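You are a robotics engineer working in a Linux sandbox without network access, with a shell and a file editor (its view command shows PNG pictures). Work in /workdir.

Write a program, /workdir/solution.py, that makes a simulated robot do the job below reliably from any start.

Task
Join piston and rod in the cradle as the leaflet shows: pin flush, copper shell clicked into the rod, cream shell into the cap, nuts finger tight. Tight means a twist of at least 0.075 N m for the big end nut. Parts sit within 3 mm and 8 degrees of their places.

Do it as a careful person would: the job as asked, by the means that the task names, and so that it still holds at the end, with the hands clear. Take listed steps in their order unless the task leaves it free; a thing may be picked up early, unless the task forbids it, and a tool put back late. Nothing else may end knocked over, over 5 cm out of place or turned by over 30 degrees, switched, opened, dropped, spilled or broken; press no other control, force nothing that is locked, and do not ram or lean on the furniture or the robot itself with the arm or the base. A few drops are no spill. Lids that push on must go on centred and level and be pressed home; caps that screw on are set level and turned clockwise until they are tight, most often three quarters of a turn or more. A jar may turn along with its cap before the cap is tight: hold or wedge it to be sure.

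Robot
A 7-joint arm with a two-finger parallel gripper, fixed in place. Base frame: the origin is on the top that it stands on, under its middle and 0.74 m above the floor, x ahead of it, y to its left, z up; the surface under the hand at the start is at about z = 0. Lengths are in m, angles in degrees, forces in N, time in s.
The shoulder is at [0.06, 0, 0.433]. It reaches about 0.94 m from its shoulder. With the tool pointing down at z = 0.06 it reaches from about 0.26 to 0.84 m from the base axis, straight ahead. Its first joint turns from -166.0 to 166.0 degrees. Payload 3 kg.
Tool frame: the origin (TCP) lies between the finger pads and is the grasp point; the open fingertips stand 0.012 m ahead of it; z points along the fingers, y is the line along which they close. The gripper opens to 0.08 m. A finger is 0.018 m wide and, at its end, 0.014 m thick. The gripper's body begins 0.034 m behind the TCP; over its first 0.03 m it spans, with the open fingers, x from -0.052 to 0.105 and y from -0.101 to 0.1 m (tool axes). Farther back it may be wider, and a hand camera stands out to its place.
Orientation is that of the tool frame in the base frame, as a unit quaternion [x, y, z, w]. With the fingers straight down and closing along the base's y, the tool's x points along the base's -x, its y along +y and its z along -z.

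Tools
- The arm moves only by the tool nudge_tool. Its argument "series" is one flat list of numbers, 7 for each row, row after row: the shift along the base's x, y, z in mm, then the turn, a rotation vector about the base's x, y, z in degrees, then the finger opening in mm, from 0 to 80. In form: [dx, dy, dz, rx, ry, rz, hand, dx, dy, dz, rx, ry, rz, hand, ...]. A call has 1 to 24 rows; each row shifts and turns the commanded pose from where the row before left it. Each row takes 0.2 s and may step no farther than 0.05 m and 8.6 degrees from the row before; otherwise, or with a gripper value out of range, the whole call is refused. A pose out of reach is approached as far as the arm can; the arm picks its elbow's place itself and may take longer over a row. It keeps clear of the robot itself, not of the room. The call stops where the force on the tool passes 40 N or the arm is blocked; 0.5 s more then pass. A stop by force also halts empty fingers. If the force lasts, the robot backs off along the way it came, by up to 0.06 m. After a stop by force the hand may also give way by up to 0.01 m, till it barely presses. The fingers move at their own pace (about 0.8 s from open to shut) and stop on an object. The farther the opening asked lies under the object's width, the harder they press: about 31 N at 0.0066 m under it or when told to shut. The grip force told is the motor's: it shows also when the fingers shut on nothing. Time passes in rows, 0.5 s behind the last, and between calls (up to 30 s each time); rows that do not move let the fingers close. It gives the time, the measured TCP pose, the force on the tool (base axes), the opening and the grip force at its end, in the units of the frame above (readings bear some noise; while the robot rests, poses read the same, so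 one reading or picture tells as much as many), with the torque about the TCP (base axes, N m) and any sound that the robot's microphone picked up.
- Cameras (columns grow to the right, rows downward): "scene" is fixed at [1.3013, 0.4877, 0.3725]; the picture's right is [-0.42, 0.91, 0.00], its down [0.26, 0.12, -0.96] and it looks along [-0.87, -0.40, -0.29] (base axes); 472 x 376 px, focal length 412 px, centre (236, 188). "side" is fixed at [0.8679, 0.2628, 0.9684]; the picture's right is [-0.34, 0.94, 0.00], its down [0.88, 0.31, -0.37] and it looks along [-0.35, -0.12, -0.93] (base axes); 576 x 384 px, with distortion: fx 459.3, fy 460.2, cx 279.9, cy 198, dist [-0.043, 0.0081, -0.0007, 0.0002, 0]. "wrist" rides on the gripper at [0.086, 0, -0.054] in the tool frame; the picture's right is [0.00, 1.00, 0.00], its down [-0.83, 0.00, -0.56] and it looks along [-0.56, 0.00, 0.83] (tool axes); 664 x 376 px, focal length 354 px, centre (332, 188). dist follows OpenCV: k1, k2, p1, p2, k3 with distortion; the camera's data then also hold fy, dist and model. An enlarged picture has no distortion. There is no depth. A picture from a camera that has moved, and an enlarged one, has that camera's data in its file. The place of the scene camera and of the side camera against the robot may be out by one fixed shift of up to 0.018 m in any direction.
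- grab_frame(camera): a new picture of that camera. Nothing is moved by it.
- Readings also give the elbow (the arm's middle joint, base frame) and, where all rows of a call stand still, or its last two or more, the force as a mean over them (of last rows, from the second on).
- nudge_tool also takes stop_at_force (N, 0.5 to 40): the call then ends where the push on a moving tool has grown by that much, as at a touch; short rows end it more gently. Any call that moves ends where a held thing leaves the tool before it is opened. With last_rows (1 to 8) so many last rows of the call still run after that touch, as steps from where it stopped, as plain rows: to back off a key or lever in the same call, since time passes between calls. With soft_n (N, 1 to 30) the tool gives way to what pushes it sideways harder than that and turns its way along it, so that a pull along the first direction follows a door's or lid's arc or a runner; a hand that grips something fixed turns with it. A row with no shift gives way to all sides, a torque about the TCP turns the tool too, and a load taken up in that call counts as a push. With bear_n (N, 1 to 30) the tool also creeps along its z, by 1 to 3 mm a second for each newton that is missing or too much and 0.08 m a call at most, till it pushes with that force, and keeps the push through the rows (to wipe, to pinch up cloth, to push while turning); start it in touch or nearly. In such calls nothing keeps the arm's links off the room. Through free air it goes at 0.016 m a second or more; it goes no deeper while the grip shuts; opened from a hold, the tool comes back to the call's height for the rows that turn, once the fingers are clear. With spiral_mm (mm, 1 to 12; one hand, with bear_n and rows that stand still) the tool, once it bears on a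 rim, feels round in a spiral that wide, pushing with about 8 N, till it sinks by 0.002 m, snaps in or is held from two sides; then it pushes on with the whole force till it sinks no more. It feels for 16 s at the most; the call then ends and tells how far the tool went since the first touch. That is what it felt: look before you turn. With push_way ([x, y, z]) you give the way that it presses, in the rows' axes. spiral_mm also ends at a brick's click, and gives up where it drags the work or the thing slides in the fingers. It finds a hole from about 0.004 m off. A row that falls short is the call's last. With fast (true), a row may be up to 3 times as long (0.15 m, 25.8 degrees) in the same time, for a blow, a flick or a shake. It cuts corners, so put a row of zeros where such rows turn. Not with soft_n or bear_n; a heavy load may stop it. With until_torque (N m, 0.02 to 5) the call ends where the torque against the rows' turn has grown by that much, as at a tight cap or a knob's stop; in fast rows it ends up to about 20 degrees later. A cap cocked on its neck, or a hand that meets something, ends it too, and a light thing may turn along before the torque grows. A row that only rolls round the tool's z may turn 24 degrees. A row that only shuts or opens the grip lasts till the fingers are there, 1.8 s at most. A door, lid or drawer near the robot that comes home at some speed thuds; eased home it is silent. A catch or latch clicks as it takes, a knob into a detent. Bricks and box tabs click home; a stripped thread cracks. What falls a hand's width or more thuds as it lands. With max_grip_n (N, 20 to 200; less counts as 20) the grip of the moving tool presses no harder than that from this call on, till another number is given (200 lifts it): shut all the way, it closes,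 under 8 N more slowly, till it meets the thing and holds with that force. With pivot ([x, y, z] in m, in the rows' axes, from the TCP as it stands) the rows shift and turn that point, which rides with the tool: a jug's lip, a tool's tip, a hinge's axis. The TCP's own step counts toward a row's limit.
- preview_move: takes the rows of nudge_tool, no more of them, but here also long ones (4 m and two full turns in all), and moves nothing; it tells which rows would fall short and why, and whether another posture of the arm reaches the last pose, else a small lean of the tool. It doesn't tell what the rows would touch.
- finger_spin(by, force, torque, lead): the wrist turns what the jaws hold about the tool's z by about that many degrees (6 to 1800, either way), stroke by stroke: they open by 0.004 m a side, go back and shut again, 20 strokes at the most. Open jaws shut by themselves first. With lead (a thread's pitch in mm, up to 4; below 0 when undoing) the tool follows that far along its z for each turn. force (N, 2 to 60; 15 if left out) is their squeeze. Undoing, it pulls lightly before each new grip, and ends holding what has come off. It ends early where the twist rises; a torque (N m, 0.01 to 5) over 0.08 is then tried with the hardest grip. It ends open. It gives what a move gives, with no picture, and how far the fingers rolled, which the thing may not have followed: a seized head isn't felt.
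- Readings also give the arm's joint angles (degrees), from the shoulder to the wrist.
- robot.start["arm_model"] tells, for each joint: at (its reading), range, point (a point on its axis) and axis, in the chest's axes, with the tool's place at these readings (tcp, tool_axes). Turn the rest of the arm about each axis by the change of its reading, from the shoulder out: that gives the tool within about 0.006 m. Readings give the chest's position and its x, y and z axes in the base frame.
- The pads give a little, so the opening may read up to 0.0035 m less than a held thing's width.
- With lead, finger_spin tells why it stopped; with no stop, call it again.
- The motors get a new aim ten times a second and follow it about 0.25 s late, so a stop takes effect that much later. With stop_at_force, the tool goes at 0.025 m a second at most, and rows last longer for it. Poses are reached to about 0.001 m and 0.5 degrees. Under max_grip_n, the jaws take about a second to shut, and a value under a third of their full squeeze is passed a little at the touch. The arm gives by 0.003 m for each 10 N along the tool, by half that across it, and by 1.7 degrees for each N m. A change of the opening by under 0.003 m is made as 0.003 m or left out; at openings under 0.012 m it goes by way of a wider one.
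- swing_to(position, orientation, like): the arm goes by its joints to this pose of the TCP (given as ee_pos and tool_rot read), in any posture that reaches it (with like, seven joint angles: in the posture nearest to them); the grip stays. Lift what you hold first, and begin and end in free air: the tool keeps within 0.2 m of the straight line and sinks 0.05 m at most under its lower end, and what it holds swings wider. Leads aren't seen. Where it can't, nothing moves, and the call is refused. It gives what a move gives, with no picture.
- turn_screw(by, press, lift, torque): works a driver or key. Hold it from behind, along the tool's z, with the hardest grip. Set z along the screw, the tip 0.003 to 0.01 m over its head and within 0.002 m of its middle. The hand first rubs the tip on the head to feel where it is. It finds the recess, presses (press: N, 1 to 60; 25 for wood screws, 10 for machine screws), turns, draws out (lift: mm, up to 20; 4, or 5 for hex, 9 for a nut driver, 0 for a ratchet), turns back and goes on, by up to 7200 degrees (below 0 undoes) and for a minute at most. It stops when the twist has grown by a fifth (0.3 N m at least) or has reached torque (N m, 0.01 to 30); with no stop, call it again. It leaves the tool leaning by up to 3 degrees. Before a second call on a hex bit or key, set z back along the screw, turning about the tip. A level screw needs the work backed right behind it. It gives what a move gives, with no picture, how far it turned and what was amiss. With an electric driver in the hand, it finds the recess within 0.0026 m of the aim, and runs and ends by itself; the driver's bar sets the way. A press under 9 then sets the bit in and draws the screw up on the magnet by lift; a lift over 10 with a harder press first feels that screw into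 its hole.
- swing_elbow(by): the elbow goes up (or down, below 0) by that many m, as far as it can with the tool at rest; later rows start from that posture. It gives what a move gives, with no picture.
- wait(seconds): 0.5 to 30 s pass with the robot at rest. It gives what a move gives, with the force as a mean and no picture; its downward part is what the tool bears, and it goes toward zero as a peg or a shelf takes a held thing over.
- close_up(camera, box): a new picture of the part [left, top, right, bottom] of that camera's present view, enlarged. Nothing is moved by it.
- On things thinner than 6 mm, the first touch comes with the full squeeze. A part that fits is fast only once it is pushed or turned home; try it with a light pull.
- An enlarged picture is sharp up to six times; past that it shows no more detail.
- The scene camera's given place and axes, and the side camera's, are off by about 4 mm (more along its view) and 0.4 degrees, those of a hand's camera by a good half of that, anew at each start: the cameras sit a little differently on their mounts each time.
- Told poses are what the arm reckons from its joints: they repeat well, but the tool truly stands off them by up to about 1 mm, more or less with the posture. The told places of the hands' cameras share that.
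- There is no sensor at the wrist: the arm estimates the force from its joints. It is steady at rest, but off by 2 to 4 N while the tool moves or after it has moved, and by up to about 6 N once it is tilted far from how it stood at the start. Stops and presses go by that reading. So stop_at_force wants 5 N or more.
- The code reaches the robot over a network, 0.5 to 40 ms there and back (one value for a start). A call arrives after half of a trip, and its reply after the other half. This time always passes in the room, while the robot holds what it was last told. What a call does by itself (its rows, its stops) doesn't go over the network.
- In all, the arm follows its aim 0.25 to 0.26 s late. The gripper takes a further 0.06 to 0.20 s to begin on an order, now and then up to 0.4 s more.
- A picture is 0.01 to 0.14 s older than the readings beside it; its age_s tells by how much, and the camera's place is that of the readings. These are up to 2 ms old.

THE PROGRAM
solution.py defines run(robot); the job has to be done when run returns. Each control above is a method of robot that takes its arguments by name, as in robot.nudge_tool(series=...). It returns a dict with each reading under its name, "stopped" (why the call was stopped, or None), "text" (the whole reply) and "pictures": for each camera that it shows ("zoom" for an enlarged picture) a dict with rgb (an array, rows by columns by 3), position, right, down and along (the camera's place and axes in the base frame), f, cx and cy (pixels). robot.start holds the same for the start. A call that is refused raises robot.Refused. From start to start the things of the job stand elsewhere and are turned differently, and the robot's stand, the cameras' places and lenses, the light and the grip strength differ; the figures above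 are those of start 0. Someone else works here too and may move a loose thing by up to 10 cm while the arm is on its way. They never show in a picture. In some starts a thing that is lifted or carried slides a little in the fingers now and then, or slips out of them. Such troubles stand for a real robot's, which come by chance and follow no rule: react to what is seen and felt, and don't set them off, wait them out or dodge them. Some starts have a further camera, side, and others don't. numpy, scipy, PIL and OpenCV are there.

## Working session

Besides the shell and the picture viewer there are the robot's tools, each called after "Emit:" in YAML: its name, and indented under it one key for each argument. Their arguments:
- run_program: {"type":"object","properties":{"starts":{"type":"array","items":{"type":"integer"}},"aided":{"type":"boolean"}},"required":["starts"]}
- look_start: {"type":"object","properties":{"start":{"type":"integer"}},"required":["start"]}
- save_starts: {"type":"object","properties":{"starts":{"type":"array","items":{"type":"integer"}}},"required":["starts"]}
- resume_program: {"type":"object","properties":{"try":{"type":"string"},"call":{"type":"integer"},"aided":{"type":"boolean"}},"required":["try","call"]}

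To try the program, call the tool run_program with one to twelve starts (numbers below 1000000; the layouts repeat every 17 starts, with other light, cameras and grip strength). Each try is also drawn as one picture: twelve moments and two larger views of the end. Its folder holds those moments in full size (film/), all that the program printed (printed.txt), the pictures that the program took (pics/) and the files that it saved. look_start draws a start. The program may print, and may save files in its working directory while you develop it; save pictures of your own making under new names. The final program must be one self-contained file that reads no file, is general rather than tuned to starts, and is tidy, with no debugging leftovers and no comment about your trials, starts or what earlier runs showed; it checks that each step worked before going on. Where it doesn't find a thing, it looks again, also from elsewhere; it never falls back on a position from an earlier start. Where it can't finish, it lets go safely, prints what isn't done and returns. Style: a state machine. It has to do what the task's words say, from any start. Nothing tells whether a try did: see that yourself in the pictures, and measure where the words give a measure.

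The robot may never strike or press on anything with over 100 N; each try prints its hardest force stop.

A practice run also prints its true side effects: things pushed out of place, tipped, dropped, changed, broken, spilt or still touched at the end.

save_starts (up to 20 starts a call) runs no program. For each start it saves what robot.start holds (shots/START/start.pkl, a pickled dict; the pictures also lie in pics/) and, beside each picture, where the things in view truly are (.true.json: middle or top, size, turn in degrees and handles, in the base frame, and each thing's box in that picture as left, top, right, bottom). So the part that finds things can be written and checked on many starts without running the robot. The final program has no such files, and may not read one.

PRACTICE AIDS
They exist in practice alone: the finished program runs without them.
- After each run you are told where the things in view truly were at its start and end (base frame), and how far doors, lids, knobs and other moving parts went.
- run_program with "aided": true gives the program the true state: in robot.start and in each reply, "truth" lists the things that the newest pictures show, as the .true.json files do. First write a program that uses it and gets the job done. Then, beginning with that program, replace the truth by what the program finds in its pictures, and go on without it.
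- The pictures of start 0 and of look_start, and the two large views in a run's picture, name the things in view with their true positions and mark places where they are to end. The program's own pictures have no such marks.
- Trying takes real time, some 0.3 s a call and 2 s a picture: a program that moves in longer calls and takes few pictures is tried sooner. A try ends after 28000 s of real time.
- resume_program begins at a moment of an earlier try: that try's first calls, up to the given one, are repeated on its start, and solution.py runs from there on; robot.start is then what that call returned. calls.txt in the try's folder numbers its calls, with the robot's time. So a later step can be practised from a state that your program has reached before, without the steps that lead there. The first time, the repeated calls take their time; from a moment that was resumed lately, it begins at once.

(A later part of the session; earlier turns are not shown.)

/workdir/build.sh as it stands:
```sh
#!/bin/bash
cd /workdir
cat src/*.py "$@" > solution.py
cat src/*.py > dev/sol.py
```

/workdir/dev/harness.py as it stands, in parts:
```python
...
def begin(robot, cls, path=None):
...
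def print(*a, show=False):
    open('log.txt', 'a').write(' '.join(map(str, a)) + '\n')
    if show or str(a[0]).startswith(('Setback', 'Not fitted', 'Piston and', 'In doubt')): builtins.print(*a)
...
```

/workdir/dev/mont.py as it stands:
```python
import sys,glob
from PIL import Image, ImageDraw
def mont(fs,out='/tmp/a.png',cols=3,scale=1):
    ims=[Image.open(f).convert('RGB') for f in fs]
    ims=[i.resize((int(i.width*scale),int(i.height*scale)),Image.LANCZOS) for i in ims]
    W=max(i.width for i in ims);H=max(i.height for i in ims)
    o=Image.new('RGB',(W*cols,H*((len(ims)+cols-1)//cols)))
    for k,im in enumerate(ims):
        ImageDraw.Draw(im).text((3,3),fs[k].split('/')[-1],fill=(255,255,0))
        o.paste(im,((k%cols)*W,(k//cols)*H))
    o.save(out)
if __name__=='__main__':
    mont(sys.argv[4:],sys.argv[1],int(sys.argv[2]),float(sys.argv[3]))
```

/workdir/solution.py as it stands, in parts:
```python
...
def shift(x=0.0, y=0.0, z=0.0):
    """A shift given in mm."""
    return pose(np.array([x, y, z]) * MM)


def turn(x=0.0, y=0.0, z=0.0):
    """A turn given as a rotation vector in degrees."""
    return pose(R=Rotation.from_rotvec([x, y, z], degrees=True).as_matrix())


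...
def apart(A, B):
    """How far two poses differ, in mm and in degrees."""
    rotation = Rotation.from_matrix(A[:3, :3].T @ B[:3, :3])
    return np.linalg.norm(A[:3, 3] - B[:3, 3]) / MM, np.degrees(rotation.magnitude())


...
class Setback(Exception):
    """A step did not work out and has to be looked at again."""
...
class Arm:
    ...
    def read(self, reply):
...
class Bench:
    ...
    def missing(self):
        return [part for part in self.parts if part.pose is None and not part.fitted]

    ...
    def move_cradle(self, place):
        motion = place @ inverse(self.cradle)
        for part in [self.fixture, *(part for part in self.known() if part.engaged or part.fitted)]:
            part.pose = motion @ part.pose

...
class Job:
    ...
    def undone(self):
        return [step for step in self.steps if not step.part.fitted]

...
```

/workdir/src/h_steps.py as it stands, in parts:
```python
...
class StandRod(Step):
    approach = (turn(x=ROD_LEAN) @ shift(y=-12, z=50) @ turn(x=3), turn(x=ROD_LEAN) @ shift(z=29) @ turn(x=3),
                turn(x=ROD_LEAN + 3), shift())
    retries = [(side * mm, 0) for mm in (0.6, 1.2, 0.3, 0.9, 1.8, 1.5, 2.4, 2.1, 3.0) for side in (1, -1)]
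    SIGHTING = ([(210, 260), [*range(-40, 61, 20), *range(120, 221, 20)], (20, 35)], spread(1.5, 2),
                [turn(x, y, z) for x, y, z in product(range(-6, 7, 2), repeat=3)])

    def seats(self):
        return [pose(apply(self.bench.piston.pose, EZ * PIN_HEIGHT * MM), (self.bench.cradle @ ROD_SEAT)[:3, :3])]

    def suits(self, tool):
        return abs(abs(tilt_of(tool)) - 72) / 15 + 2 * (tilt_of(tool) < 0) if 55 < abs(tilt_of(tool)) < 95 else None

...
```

```bash
cd /workdir; cat src/b_models.py; cat dev/r_false.py
```

```text
# ------------------------------------------------------------------------------------ models
# The cradle's frame has its origin on the table under the cup, x along the board and y toward
# the post. A part's frame has x along its bore and z upward, as the part sits in the cradle.

BORE = turn(*[120 / np.sqrt(3)] * 3)            # lays a solid of revolution along x
BOARD_TOP, PLATE_TOP, CUP_FLOOR = 12.0, 24.0, 45.8
PIN_HEIGHT, ROD_LENGTH, STUD_Y, STUD_TOP = 25.6, 104.8, 29.5, 134.2
CAP_HEIGHT, CAP_BACK, NUT_HEIGHT, PITCH, PIN_LENGTH = 19.6, 29.3, 13.4, 1.25, 54.0
ROD_LEAN = 7.0
PISTON_SEAT = shift(z=CUP_FLOOR)
ROD_SEAT = shift(z=CUP_FLOOR + PIN_HEIGHT) @ turn(x=-ROD_LEAN)

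CRADLE = Shape([
    loft([[(x, y, z) for x, y in rounded_square(half, 7)] for half, z in [(80, 12), (80, 23.2), (79, 24.2)]]),
    block(-55, 55, -75, -60.8, 24.2, 24.3),
    lathe([(37.8, 45), (37.8, 53.9), (32.9, 53.9), (32, 52), (32, CUP_FLOOR)]),
    block(-11.8, 11.8, 56, 73.6, 24.2, 160.3),
    put(ROD_SEAT, block(-16.9, 16.9, 37.3, 48.3, 83.3, 99)),
    *[put(ROD_SEAT, prism([(s * 10.5, 37.3), (s * 10.5, 31), (s * 12.5, 28.6), (s * 15, 28.6), (s * 16.9, 31),
                           (s * 16.9, 37.3)], 83.3, 99)) for s in (1, -1)]])
PISTON = Shape([
    lathe([(30.8, 0.5), (30.8, 11.6)]),
    *twice(arc(27.9, 31, 11.6, 47.1, 46, 134, 11),
           put(shift(z=PIN_HEIGHT) @ BORE, tube(8.2, 12.45, 11.3, 26.3)),
           block(18, 20.9, 11, 22, 11.6, 35.6), block(18, 20.9, -22, -11, 11.6, 35.6))])
ROD = Shape([
    put(BORE, tube(8.7, 12.3, -9.85, 9.85)),
    put(BORE, prism([(-8.5, 9), (8.5, 9), (14.45, 81), (-14.45, 81)], -6.5, 6.5)),
    put(shift(z=ROD_LENGTH) @ BORE, arc(21.65, 27.6, -10, 10, 180, 360)),
    *twice(block(-10, 10, 21.8, 36.5, 87.3, ROD_LENGTH),
           put(shift(y=STUD_Y), lathe([(3.7, ROD_LENGTH), (3.7, STUD_TOP - 1), (2.7, STUD_TOP)], n=16)))])
PIN = Shape([put(BORE, tube(4.3, 7.9, -26.8, 26.8))])
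SHELL = Shape([put(BORE, arc(19.5, 21.5, -9.82, 9.82, 180, 360))])
CAP_SECTIONS = [(37.4, 0, CAP_HEIGHT), (21.65, 0, CAP_HEIGHT), (21.2, 4.4, CAP_HEIGHT), (19.4, 9.6, CAP_HEIGHT),
                (17.2, 13.1, 21.6), (14.7, 15.9, 23.4), (11.95, 18.05, 24.9), (11.9, 18.1, 29.3), (8.1, 20.1, 29.3),
                (4.1, 21.3, 29.3)]              # y, and the lowest and highest z there
CAP = Shape([
    loft([[(-10, y, low), (10, y, low), (10, y, high), (-10, y, high)]
          for y, low, high in [*CAP_SECTIONS, (0, 21.65, 29.3), *np.array(CAP_SECTIONS[::-1]) * [-1, 1, 1]]]),
    *twice(loft([[(4.6 * np.cos(a), max(STUD_Y + 4.6 * np.sin(a), inner), z) for a in np.arange(16) * np.pi / 8]
                 for inner, z in [(27.6, 0), (0, CAP_HEIGHT)]]))])
NUT = Shape([lathe([(7.5, -5.7), (7.5, 5.7)], n=6), tube(4.3, 6.3, -NUT_HEIGHT / 2, NUT_HEIGHT / 2, 24)])

# The furniture of the job in the cradle's frame. The leaflet is allowed any place behind the board.
LEVEL = Boxes([[-1000, 1000, -1000, 1000, -100, 0]])
TABLE = Boxes([[-600, 600, -235, 420, -100, 0]])
BOARD = Boxes([[-310, 310, -170, 130, 0, BOARD_TOP]])
RAILS = Boxes([[-310, -296, -160, 120, 12, 25], [296, 310, -160, 120, 12, 25]])
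CHOCKS = Boxes([[215, 245, -4, 3, 12, 17], [215, 245, 17, 24, 12, 17]])
FIXTURE = (Boxes([[-80, 80, -80, 80, 12, 24.5], [-12, 12, 56, 74, 24, 161]])
           + sum((Boxes([[-38, 38, -16, 16, 24, 54]]).at(turn(z=a)) for a in (0, 45, 90, 135)), Boxes())
           + Boxes([[-17, 17, 37.3, 49, 83, 100], [-17, -10.5, 28, 38, 83, 100],
                    [10.5, 17, 28, 38, 83, 100]]).at(ROD_SEAT))
BOLTS = Boxes([[x - 7, x + 7, y - 7, y + 7, 24, 30] for x in (-69, 69) for y in (-69, 69)])
LABEL = Boxes([[-55, 55, -75, -61, 24, 27]])
BOARD_EDGES = Boxes([[-310, 310, -170, -169, 0, 14], [-310, 310, 129, 130, 0, 14]])
CLUTTER = Boxes([[-500, 500, -250, 150, 0, 90]])       # where parts that are not yet found may stand
LEAFLET = Boxes([[-330, 330, 0, 330, -150, 0]]).at(shift(y=152) @ turn(x=54))

# The robot's stand and column in the base frame, and the hand in the tool's frame.
STAND = Boxes([[-210, 152, -132, 217, 68, 102], [-80, 130, -70, 70, 100, 520], [-200, -120, 150, 230, 100, 1200]])
HAND = Boxes([[-21, 21, -103, 103, -65, -34], [-32, 32, -104, 104, -112, -65], [-54, -30, -17, 17, -83, -42],
              [72, 108, -20, 20, -86, -48], [28, 80, -10, 10, -104, -74]])
WRIST = sum((Boxes([[-47, 47, -33, 33, -290, -110]]).at(turn(z=a)) for a in (0, 90)),
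            Boxes([[-42, 42, -95, 108, -152, -110]]))
MOUNT = shift(85.7, 0, -54.8) @ turn(y=-34.24) @ turn(z=90)


def fingers(opening):
    """The boxes of both fingers at an opening in mm."""
    parts = [(6.3, 14.2, 8, 11.9), (8.1, 14.2, 8, 10.6), (8.9, 14.2, -5.5, 8.9), (10.5, 19, -14, -5.5),
             (10.5, 25, -34, -14)]
    finger = Boxes([[-half, half, opening / 2, opening / 2 + thick, z0, z1] for half, thick, z0, z1 in parts])
    return finger + finger.at(turn(z=180))


def fingertips(opening):
    """The shape of both fingertips, which tells where the camera sits on its mount."""
    side = [(8.8, -5.5), (8.8, 8.6), (7.9, 10.5), (6, 11.8), (-6, 11.8), (-7.9, 10.5), (-8.8, 8.6), (-8.8, -5.5)]
    return Shape(twice(*[loft([[(x, opening / 2 + y, z) for x, z in side] for y in ends])
                         for ends in [(0, 9.3), (9.3, 14.2)]]))

def run(robot):
    def nudge(dx, dz, n, **o):
        return robot.nudge_tool(series=[dx / n, 0, dz / n, 0, 0, 0, 0] * n, **o)
    r = robot.start
    x0, _, z0 = np.array(r['ee_pos']) * 1000
    for dx in np.arange(-3, 3.1, 0.4):
        p = np.array(r['ee_pos']) * 1000
        r = nudge(x0 + dx - p[0], z0 + 3 - p[2], 2)
        r = nudge(0, -4.5, 1)
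        a = np.array(r['ee_pos']) * 1000
        r = nudge(0, -13.8, 6, stop_at_force=6)
        print(round(dx, 1), np.round(a - [x0, 0, z0], 1), np.round(np.array(r['ee_pos']) * 1000 - [x0, 0, z0], 1), r['force'], (r['stopped'] or '')[:16])
        p = np.array(r['ee_pos']) * 1000
        r = nudge(0, z0 - p[2], 2)
```

```bash
cd /workdir; sed -n 27,48p runs/035_start517/log.txt | cut -c1-220; echo ...; sed -n 88,112p runs/035_start517/log.txt | cut -c1-220; ls runs/035_start517 | head -60
```

```text
inspect piston [ 0.08 -0.25  0.5 ] [-0.11  0.11 -0.1 ]
shoved [-27.8 -20.4   7.2] None
== saved 143 t 209.2 real 227 cpu 61
  measure rod [146, 149] 0.81/342 [-198.99 -100.32   22.21] up [-1.  0.  0.] moved [-0.14  0.11  0.07]
plan StandRod rod cost 4.1 w25.8 skew (0, 0, 0) tilt -10 > 80 [ -23.   31.   23.  154.  -77.   19. -150.] [ 40.  60.  -0.  75.  -6. 125.  -8.]
  track rod [152] 0.75/135 moved [ 0.39 -0.14 -0.42] [-0.01 -0.06 -0.07] sway [0. 0. 0.]
  track rod [162] 0.65/76 moved [ 0.25 -0.01  0.08] [-0.02  0.23  0.02] sway [ 0.02  0.01 -0.01]
  track rod [164] 0.66/78 moved [-0.28 -0.02 -0.31] [ 0.08 -0.01  0.02] sway [-0.05  0.07  0.04]
 #166 nudge_tool [  0.    0.  -27.5  -0.   -0.    0. ] g0 {'stop_at_force': 6} [420.  281.4 156.4] F [-1.3, -3.2, -1.3] T [0.23, -0.04, -0.04] o25.7/35.8  stopped in row 4: FORCE's line, as far along as the tool got 
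push rod 23.73 0.1
  track rod [168] 0.69/83 moved [0.   0.11 0.17] [-0.06 -0.11  0.03] sway [-0.11  0.16  0.02]
 #170 nudge_tool [  0.    0.  -27.5  -0.   -0.    0. ] g0 {'stop_at_force': 6} [420.2 281.4 156.5] F [-0.8, -1.8, -1.9] T [-0.04, 0.07, 0.12] o25.7/36.2  stopped in row 4: FORCE's line, as far along as the tool got 
push rod 24.0 0.1
  track rod [172] 0.68/82 moved [ 0.09  0.03 -0.19] [ 0.02  0.01 -0.  ] sway [-0.08  0.09  0.03]
 #174 nudge_tool [  0.    0.  -27.5  -0.   -0.    0. ] g0 {'stop_at_force': 6} [420.1 280.7 156.4] F [-0.2, 0.4, -0.2] T [0.11, -0.1, 0.15] o25.7/36.0  stopped in row 4: FORCE's line, as far along as the tool got 
push rod 23.71 0.1
  track rod [176] 0.69/85 moved [-0.19 -0.    0.11] [ 0.05  0.   -0.  ] sway [-0.04  0.09 -0.  ]
 #178 nudge_tool [  0.    0.  -27.5   0.   -0.    0. ] g0 {'stop_at_force': 6} [420.2 281.5 156.5] F [-2.2, -1.3, -0.3] T [0.18, -0.06, 0.18] o25.7/35.5  stopped in row 4: FORCE's line, as far along as the tool got 
push rod 23.91 0.2
  track rod [180] 0.67/79 moved [-0.11 -0.1  -0.23] [0.08 0.05 0.03] sway [0.08 0.06 0.01]
 #182 nudge_tool [  0.    0.  -27.5  -0.   -0.    0. ] g0 {'stop_at_force': 6} [419.2 279.9 156.4] F [-1.2, -1.2, 0.8] T [0.23, -0.13, 0.04] o25.7/36.1  stopped in row 4: FORCE's line, as far along as the tool got 
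push rod 23.59 0.2
...
  track rod [236] 0.66/78 moved [0.01 0.01 0.1 ] [-0.02  0.08  0.07] sway [-0.05  0.11  0.02]
 #238 nudge_tool [  0.    0.  -27.5  -0.   -0.    0. ] g0 {'stop_at_force': 6} [418.1 279.2 156.3] F [-1.4, -3.1, -0.9] T [0.24, -0.06, 0.15] o25.7/36.2  stopped in row 4: FORCE's line, as far along as the tool got 
push rod 23.66 0.2
  track rod [240] 0.69/85 moved [0.03 0.03 0.24] [-0.02 -0.14 -0.  ] sway [-0.06  0.07  0.01]
 #242 nudge_tool [  0.    0.  -27.5  -0.   -0.   -0. ] g0 {'stop_at_force': 6} [421.6 283.6 156.6] F [-1.2, -1.5, -3.2] T [0.07, -0.04, 0.05] o25.7/36.1  stopped in row 4: FORCE's line, as far along as the tool got 
push rod 24.21 0.2
Setback: the rod does not go in.
push rod 0.54 0.4
  cradle fit 255 0.90/261 [0.68 0.03]
  cradle fit 255 0.90/261 [0.68 0.03]
== saved 255 t 326.1 real 360 cpu 80
  track piston [257, 259] 0.78/225 moved [ 0.17 -0.16  0.5 ] [-0.09  0.03 -0.06] sway [-0.19 -0.06 -0.3 ]
inspect piston [ 0.16 -0.19  0.5 ] [-0.09  0.03 -0.06]
== saved 259 t 330.9 real 364 cpu 81
  measure rod [262, 265] 0.85/385 [-198.61 -100.3    21.76] up [-1.  0.  0.] moved [ 0.96  0.5  -0.7 ]
plan StandRod rod cost 6.2 w25.8 skew (0, 0, 0) tilt 14 > -76 [-17.  30.  21. 153. -66.  22.  23.] [  26.   59.   18.   79.  -14.  122. -178.]
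  track rod [269] 0.88/132 moved [0.27 0.07 0.25] [0.05 0.01 0.13] sway [-0. -0.  0.]
  track rod [279] 0.77/47 moved [-0.24  0.04 -0.47] [-0.01  1.19  0.01] sway [-0.04  0.02  0.03]
  track rod [281] 0.79/49 moved [0.54 0.05 0.27] [-0.01 -0.32  0.  ] sway [-0.07  0.07 -0.48]
push rod 0.4 0.4
push rod 1.16 0.3
  track rod [288, 291] 0.78/266 moved [ 0.45  0.49 -0.5 ] [-0.1   0.13  0.07] sway [-0.25  0.05  0.04]
inspect rod [ 0.32  0.39 -0.5 ] [-0.1   0.13  0.07]
== saved 291 t 376.5 real 405 cpu 87
  track rod [293, 296] 0.72/240 moved [-0.07 -0.26 -0.05] [ 0.   -0.11 -0.  ] sway [ 0.04 -0.03 -0.07]
calls.txt
film
film.png
log.txt
ov_0057.jpg
ov_0062.jpg
ov_0064.jpg
ov_0068.jpg
ov_0071.jpg
ov_0074.jpg
ov_0076.jpg
ov_0078.jpg
ov_0081.jpg
ov_0084.jpg
ov_0087.jpg
ov_0090.jpg
ov_0092.jpg
ov_0095.jpg
ov_0098.jpg
ov_0100.jpg
ov_0105.jpg
ov_0110.jpg
ov_0116.jpg
ov_0125.jpg
ov_0127.jpg
ov_0134.jpg
ov_0136.jpg
ov_0146.jpg
ov_0149.jpg
ov_0152.jpg
ov_0162.jpg
ov_0164.jpg
ov_0168.jpg
ov_0172.jpg
ov_0176.jpg
ov_0180.jpg
ov_0184.jpg
ov_0188.jpg
ov_0192.jpg
ov_0196.jpg
ov_0200.jpg
ov_0204.jpg
ov_0208.jpg
ov_0212.jpg
ov_0216.jpg
ov_0220.jpg
ov_0224.jpg
ov_0228.jpg
ov_0232.jpg
ov_0236.jpg
ov_0240.jpg
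ov_0255.jpg
ov_0257.jpg
ov_0259.jpg
ov_0262.jpg
ov_0265.jpg
ov_0269.jpg
ov_0279.jpg
ov_0281.jpg
ov_0288.jpg
```

```bash
cd /workdir; grep -E "^ #(1[6-9][0-9]|2[0-4][0-9]) " runs/035_start517/log.txt | sed -E "s/.*stop_at_force': 6\} //; s/stopped in row/row/; s/FORCE.*//" | cut -c1-120; python3 dev/mont.py /tmp/m.png 2 1 runs/035_start517/ov_0164.jpg runs/035_start517/ov_0281.jpg; grep -n -i "true\|cradle" runs/035_start517/log.txt | head -5
```

```text
[420.  281.4 156.4] F [-1.3, -3.2, -1.3] T [0.23, -0.04, -0.04] o25.7/35.8  row 4: 
[420.2 281.4 156.5] F [-0.8, -1.8, -1.9] T [-0.04, 0.07, 0.12] o25.7/36.2  row 4: 
[420.1 280.7 156.4] F [-0.2, 0.4, -0.2] T [0.11, -0.1, 0.15] o25.7/36.0  row 4: 
[420.2 281.5 156.5] F [-2.2, -1.3, -0.3] T [0.18, -0.06, 0.18] o25.7/35.5  row 4: 
[419.2 279.9 156.4] F [-1.2, -1.2, 0.8] T [0.23, -0.13, 0.04] o25.7/36.1  row 4: 
[420.6 281.9 156.5] F [-1.8, -1.8, -0.5] T [0.22, -0.07, 0.1] o25.7/36.1  row 4: 
[420.3 281.4 156.3] F [-1.7, -3.3, -0.6] T [0.14, -0.09, -0.03] o25.7/35.9  row 4: 
[420.6 282.  156.3] F [0.1, -1.2, -1.3] T [-0.01, -0.09, 0.06] o25.7/36.0  row 4: 
[419.8 280.3 156.2] F [-0.3, -1.6, -0.8] T [0.22, -0.08, -0.04] o25.7/35.9  row 4: 
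[420.5 281.8 156.2] F [-1.2, -0.7, -1.0] T [0.06, 0.05, 0.17] o25.7/36.0  row 4: 
[419.1 279.4 156.1] F [-0.2, -0.7, 0.6] T [0.34, -0.17, 0.01] o25.7/35.5  row 3: 
[421.5 282.7 156.2] F [-1.4, -0.7, -0.6] T [0.15, -0.09, 0.2] o25.7/35.9  row 4: 
[418.7 280.5 156.5] F [-1.0, -1.6, 0.3] T [0.32, -0.18, 0.07] o25.7/35.8  row 3: 
[421.7 282.3 156.4] F [-0.5, -1.4, 0.2] T [0.25, -0.08, 0.08] o25.7/36.3  row 4: 
[418.3 280.  156.5] F [-2.2, -1.1, -1.0] T [0.26, -0.11, 0.18] o25.7/35.7  row 3: 
[422.3 283.3 156.2] F [-2.8, -1.6, -0.7] T [0.18, -0.1, 0.28] o25.7/36.1  row 4: 
[418.6 279.6 156.2] F [-1.2, -2.5, 0.0] T [0.39, -0.2, 0.11] o25.7/36.3  row 3: 
[421.7 283.1 156.2] F [-1.2, -2.6, 0.5] T [0.21, -0.16, -0.06] o25.7/35.7  row 4: 
[418.1 279.2 156.3] F [-1.4, -3.1, -0.9] T [0.24, -0.06, 0.15] o25.7/36.2  row 4: 
[421.6 283.6 156.6] F [-1.2, -1.5, -3.2] T [0.07, -0.04, 0.05] o25.7/36.1  row 4: 
1:  cradle 5 0.91 [415.07 281.81  -1.79] 44.9
2:  cradle 6 0.32 [ 72.91 735.63   0.62] -45.3
3:  cradle 7 0.29 [354.18 716.53   0.17] 52.1
4:  cradle 9 0.93 [416.4  280.85  -0.64] 44.8
96:  cradle fit 255 0.90/261 [0.68 0.03]
```

View /tmp/m.png

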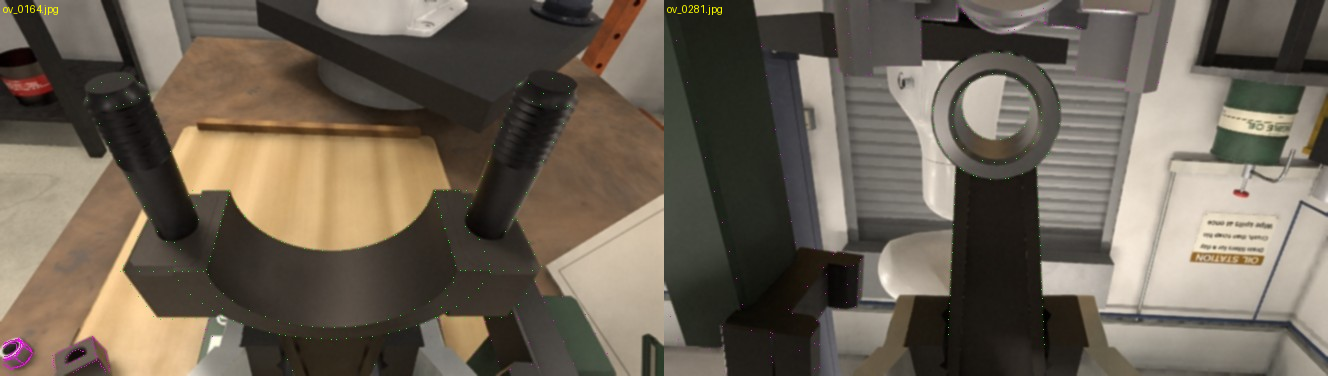

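```bash
cd /workdir; python3 - <<'E'
p='src/h_steps.py'; s=open(p).read()
old="    retries = [(side * mm, 0) for mm in (0.6, 1.2, 0.3, 0.9, 1.8, 1.5, 2.4, 2.1, 3.0) for side in (1, -1)]\n"
new="    retries = [(side * mm, 0) for mm in (0.6, 1.2, 1.8, *np.arange(0.3, 2.2, 0.15), 2.5, 3) for side in (1, -1)]\n"
assert old in s; open(p,'w').write(s.replace(old,new))
E
cat > dev/r_corrupt.py <<'E'

class Corrupt(Dev):
    done = set()
    def choose(self):
        n = len(self.undone())
        if n in (7, 5) and n not in self.done and not self.bench.missing():
            self.done.add(n)
            self.true = self.bench.cradle
            self.bench.move_cradle(self.bench.cradle @ (shift(45, -30) @ turn(z=14) if n == 7 else shift(-4, 2) @ turn(z=-3)))
            raise Setback('practice: believed cradle pose corrupted')
        if getattr(self, 'true', None) is not None:
            print('cradle restored to', np.array(apart(self.true, self.bench.cradle)), show=True); self.true = None
        return super().choose()
def run(robot):
    try: begin(robot, Corrupt).run()
    except Exception: print(traceback.format_exc(), show=True)
E
./build.sh dev/harness.py dev/r_corrupt.py; python3 -c "import ast;ast.parse(open('solution.py').read())"
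```

```text
(no output)
```

Emit:
run_program:
  starts: [612,614,615,617,620,626]

```text
start 612: the program ran to its end; ended at 877 s after 681 calls; force stops 0; side effects: none; picture: runs/036_start612/film.png
truly, at the start (base frame, m): slipper piston middle [0.349, 0.077, 0.036], turned -10.0 degrees; forged rod middle [0.379, -0.038, 0.022], turned -53.0 degrees; bright piston pin middle [0.605, 0.343, 0.02], turned -41.0 degrees; big end cap middle [0.53, 0.027, 0.027], turned 96.0 degrees; copper rod shell middle [0.49, 0.364, 0.023], turned -9.0 degrees; cream cap shell middle [0.545, 0.276, 0.023], turned -100.0 degrees; big end nut middle [0.648, 0.087, 0.007], turned -86.0 degrees; big end nut middle [0.757, 0.367, 0.007], turned -45.0 degrees; piston cradle middle [0.449, 0.173, 0.089], turned 45.0 degrees; piston leaflet middle [0.296, 0.468, 0.133], turned 43.0 degrees; piston job board middle [0.463, 0.159, 0.012], turned 45.0 degrees
truly, at the end (base frame, m): slipper piston middle [0.449, 0.173, 0.07], turned 45.0 degrees; forged rod middle [0.595, 0.185, 0.022], turned -63.0 degrees; bright piston pin middle [0.605, 0.343, 0.02], turned -45.0 degrees; big end cap middle [0.53, 0.027, 0.027], turned 96.0 degrees; copper rod shell middle [0.49, 0.364, 0.023], turned -9.0 degrees; cream cap shell middle [0.545, 0.276, 0.023], turned -100.0 degrees; big end nut middle [0.648, 0.087, 0.007], turned -86.0 degrees; big end nut middle [0.757, 0.367, 0.007], turned -45.0 degrees; piston cradle middle [0.449, 0.173, 0.089], turned 45.0 degrees; piston job board middle [0.463, 0.159, 0.012], turned 45.0 degrees; piston leaflet middle [0.296, 0.468, 0.133], turned 43.0 degrees
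Setback: practice: believed cradle pose corrupted.
cradle restored to [54.08 14.  ]
Setback: the rod is not in its place.
Setback: the rod is nowhere to be seen.
Setback: the rod is not in its place.
Setback: the rod is nowhere to be seen.
Setback: the rod is not in its place.
Setback: the rod is nowhere to be seen.
Not fitted: rod, pin, copper shell, cream shell, cap, first nut, second nut.

start 614: the program ran to its end; ended at 727 s after 598 calls; force stops 0; side effects: none; picture: runs/036_start614/film.png
truly, at the start (base frame, m): slipper piston middle [0.314, 0.18, 0.036], turned 161.0 degrees; forged rod middle [0.379, 0.033, 0.022], turned -54.0 degrees; bright piston pin middle [0.604, 0.414, 0.02], turned -42.0 degrees; big end cap middle [0.546, 0.16, 0.027], turned 88.0 degrees; copper rod shell middle [0.525, 0.401, 0.023], turned -59.0 degrees; cream cap shell middle [0.625, 0.208, 0.023], turned -143.0 degrees; big end nut middle [0.633, 0.543, 0.007], turned 97.0 degrees; big end nut middle [0.601, 0.311, 0.019], turned -44.0 degrees; piston leaflet middle [0.179, 0.432, 0.133], turned 38.0 degrees; piston cradle middle [0.449, 0.244, 0.089], turned 45.0 degrees; piston job board middle [0.463, 0.23, 0.012], turned 45.0 degrees
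truly, at the end (base frame, m): slipper piston middle [0.448, 0.247, 0.07], turned 174.0 degrees; forged rod middle [0.471, 0.181, 0.034], turned 159.0 degrees; bright piston pin middle [0.605, 0.415, 0.02], turned -45.0 degrees; big end cap middle [0.546, 0.161, 0.027], turned 88.0 degrees; copper rod shell middle [0.526, 0.402, 0.023], turned -59.0 degrees; cream cap shell middle [0.626, 0.209, 0.023], turned -144.0 degrees; big end nut middle [0.633, 0.543, 0.007], turned 97.0 degrees; big end nut middle [0.602, 0.313, 0.019], turned -44.0 degrees; piston cradle middle [0.447, 0.247, 0.089], turned 43.0 degrees; piston job board middle [0.464, 0.231, 0.012], turned 45.0 degrees; piston leaflet middle [0.179, 0.432, 0.133], turned 38.0 degrees
Setback: practice: believed cradle pose corrupted.
cradle restored to [54.08 14.  ]
Setback: the rod does not go into the fork.
Setback: the rod has shifted in the fingers.
Setback: the rod is not where it seemed to be.
Setback: the rod is not in its place.
Setback: the fingers met something on their way to the rod.
Setback: the fingers met something on their way to the rod.
Setback: the fingers met something on their way to the rod.
Setback: the fingers met something on their way to the rod.
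Not fitted: rod, pin, copper shell, cream shell, cap, first nut, second nut.

start 615: the program ran to its end; ended at 1426 s after 757 calls; force stops 0; side effects: none; picture: runs/036_start615/film.png
truly, at the start (base frame, m): slipper piston middle [0.219, 0.31, 0.036], turned 179.0 degrees; forged rod middle [0.345, 0.241, 0.022], turned -9.0 degrees; bright piston pin middle [0.235, 0.67, 0.02], turned 2.0 degrees; big end cap middle [0.434, 0.58, 0.017], turned -51.0 degrees; copper rod shell middle [0.149, 0.565, 0.023], turned 1.0 degrees; cream cap shell middle [0.349, 0.599, 0.023], turned 28.0 degrees; big end nut middle [0.217, 0.57, 0.019], turned 40.0 degrees; big end nut middle [0.435, 0.432, 0.007], turned 175.0 degrees; piston cradle middle [0.245, 0.44, 0.089], turned 90.0 degrees; piston job board middle [0.265, 0.44, 0.012], turned 90.0 degrees
truly, at the end (base frame, m): slipper piston middle [0.246, 0.44, 0.069], turned -91.0 degrees; forged rod middle [0.238, 0.44, 0.132], turned 89.0 degrees; bright piston pin middle [0.246, 0.44, 0.071], turned 179.0 degrees; big end cap middle [0.23, 0.44, 0.19], turned 89.0 degrees; copper rod shell middle [0.234, 0.44, 0.164], turned -91.0 degrees; cream cap shell middle [0.23, 0.44, 0.186], turned 90.0 degrees; big end nut middle [0.2, 0.44, 0.198], turned -75.0 degrees; big end nut middle [0.258, 0.439, 0.205], turned -138.0 degrees; piston cradle middle [0.245, 0.44, 0.089], turned 90.0 degrees; piston job board middle [0.265, 0.44, 0.012], turned 90.0 degrees; piston leaflet middle [-0.088, 0.463, 0.133], turned 95.0 degrees
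Setback: practice: believed cradle pose corrupted.
cradle restored to [0.39 0.04]
Setback: practice: believed cradle pose corrupted.
cradle restored to [0.24 0.05]
Setback: the first nut has slipped out of the fingers.
Piston and rod are joined.

start 617: the program ran to its end; ended at 547 s after 374 calls; force stops 0; side effects: none; picture: runs/036_start617/film.png
truly, at the start (base frame, m): slipper piston middle [0.283, 0.06, 0.036], turned 5.0 degrees; forged rod middle [0.241, -0.095, 0.022], turned -99.0 degrees; bright piston pin middle [0.67, 0.015, 0.02], turned -88.0 degrees; big end cap middle [0.511, -0.122, 0.027], turned -46.0 degrees; copper rod shell middle [0.324, -0.187, 0.01], turned -85.0 degrees; cream cap shell middle [0.591, -0.175, 0.017], turned -153.0 degrees; big end nut middle [0.781, 0.124, 0.007], turned 92.0 degrees; big end nut middle [0.455, -0.196, 0.007], turned -152.0 degrees; piston cradle middle [0.44, 0.005, 0.089], turned 0.0 degrees; piston job board middle [0.44, -0.015, 0.012], turned 0.0 degrees
truly, at the end (base frame, m): slipper piston middle [0.44, 0.005, 0.07], turned 0.0 degrees; forged rod middle [0.517, -0.033, 0.045], turned 24.0 degrees; bright piston pin middle [0.67, 0.015, 0.02], turned -90.0 degrees; big end cap middle [0.511, -0.122, 0.027], turned -46.0 degrees; copper rod shell middle [0.324, -0.187, 0.01], turned -85.0 degrees; cream cap shell middle [0.591, -0.175, 0.017], turned -153.0 degrees; big end nut middle [0.781, 0.124, 0.007], turned 92.0 degrees; big end nut middle [0.455, -0.196, 0.007], turned -152.0 degrees; piston cradle middle [0.44, 0.005, 0.089], turned 0.0 degrees; piston job board middle [0.44, -0.015, 0.012], turned 0.0 degrees; piston leaflet middle [0.347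, 0.318, 0.133], turned -7.0 degrees
Setback: practice: believed cradle pose corrupted.
cradle restored to [54.08 14.  ]
Setback: the rod is not in its place.
Setback: the rod cannot be got at.
Setback: the rod cannot be got at.
Setback: the rod cannot be got at.
Setback: the rod cannot be got at.
Setback: the rod cannot be got at.
Setback: the rod cannot be got at.
Setback: the rod cannot be got at.
Not fitted: rod, pin, copper shell, cream shell, cap, first nut, second nut.

start 620: the program ran to its end; ended at 1677 s after 957 calls; force stops 1, the hardest at 40 N; side effects: none; picture: runs/036_start620/film.png
truly, at the start (base frame, m): slipper piston middle [0.262, 0.134, 0.036], turned 45.0 degrees; forged rod middle [0.344, 0.068, 0.022], turned -51.0 degrees; bright piston pin middle [0.569, 0.449, 0.02], turned -44.0 degrees; big end cap middle [0.54, 0.143, 0.021], turned 66.0 degrees; copper rod shell middle [0.76, 0.427, 0.011], turned 96.0 degrees; cream cap shell middle [0.59, 0.301, 0.023], turned 152.0 degrees; big end nut middle [0.501, 0.343, 0.019], turned -121.0 degrees; big end nut middle [0.36, 0.369, 0.019], turned 117.0 degrees; piston cradle middle [0.414, 0.279, 0.089], turned 45.0 degrees; piston job board middle [0.428, 0.265, 0.012], turned 45.0 degrees; piston leaflet middle [0.18, 0.498, 0.133], turned 50.0 degrees
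truly, at the end (base frame, m): slipper piston middle [0.413, 0.28, 0.069], turned 43.0 degrees; forged rod middle [0.407, 0.286, 0.132], turned -137.0 degrees; bright piston pin middle [0.413, 0.28, 0.071], turned 133.0 degrees; big end cap middle [0.402, 0.291, 0.19], turned 42.0 degrees; copper rod shell middle [0.404, 0.289, 0.164], turned 43.0 degrees; cream cap shell middle [0.402, 0.291, 0.186], turned -136.0 degrees; big end nut middle [0.381, 0.314, 0.198], turned -179.0 degrees; big end nut middle [0.421, 0.271, 0.205], turned -3.0 degrees; piston cradle middle [0.413, 0.281, 0.089], turned 44.0 degrees; piston job board middle [0.428, 0.266, 0.012], turned 45.0 degrees; piston leaflet middle [0.18, 0.498, 0.133], turned 50.0 degrees
Setback: practice: believed cradle pose corrupted.
cradle restored to [54.08 14.  ]
Setback: the arm was held up: stopped in row 2: the force on the tool passed its limit at 40 N (the readings are from after the stop); the commanded pose is now the measured one.
Setback: the rod does not go into the fork.
Setback: the rod has shifted in the fingers.
Setback: the rod has been moved.
Setback: practice: believed cradle pose corrupted.
cradle restored to [0.27 0.  ]
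Piston and rod are joined.

start 626: the program ran to its end; ended at 1403 s after 709 calls; force stops 1, the hardest at 40 N; side effects: none; picture: runs/036_start626/film.png
truly, at the start (base frame, m): slipper piston middle [0.277, 0.241, 0.036], turned 45.0 degrees; forged rod middle [0.309, 0.104, 0.022], turned -52.0 degrees; bright piston pin middle [0.534, 0.485, 0.02], turned -42.0 degrees; big end cap middle [0.686, 0.507, 0.015], turned -167.0 degrees; copper rod shell middle [0.457, 0.125, 0.011], turned 102.0 degrees; cream cap shell middle [0.41, 0.176, 0.023], turned -178.0 degrees; big end nut middle [0.538, 0.21, 0.007], turned 69.0 degrees; big end nut middle [0.616, 0.265, 0.007], turned -103.0 degrees; piston cradle middle [0.378, 0.315, 0.089], turned 45.0 degrees; piston job board middle [0.392, 0.301, 0.012], turned 45.0 degrees; piston leaflet middle [0.198, 0.583, 0.133], turned 36.0 degrees
truly, at the end (base frame, m): slipper piston middle [0.379, 0.315, 0.069], turned 44.0 degrees; forged rod middle [0.373, 0.32, 0.132], turned -136.0 degrees; bright piston pin middle [0.379, 0.315, 0.071], turned -46.0 degrees; big end cap middle [0.367, 0.326, 0.19], turned -136.0 degrees; copper rod shell middle [0.37, 0.323, 0.164], turned -136.0 degrees; cream cap shell middle [0.368, 0.325, 0.186], turned -137.0 degrees; big end nut middle [0.387, 0.305, 0.205], turned 118.0 degrees; big end nut middle [0.347, 0.347, 0.198], turned -120.0 degrees; piston cradle middle [0.378, 0.315, 0.089], turned 45.0 degrees; piston job board middle [0.392, 0.301, 0.012], turned 45.0 degrees; piston leaflet middle [0.198, 0.583, 0.133], turned 36.0 degrees
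Setback: practice: believed cradle pose corrupted.
cradle restored to [54.08 14.  ]
Setback: the arm was held up: stopped in row 2: the force on the tool passed its limit at 40 N (the readings are from after the stop); the commanded pose is now the measured one.
Setback: practice: believed cradle pose corrupted.
cradle restored to [0.21 0.01]
Piston and rod are joined.
```

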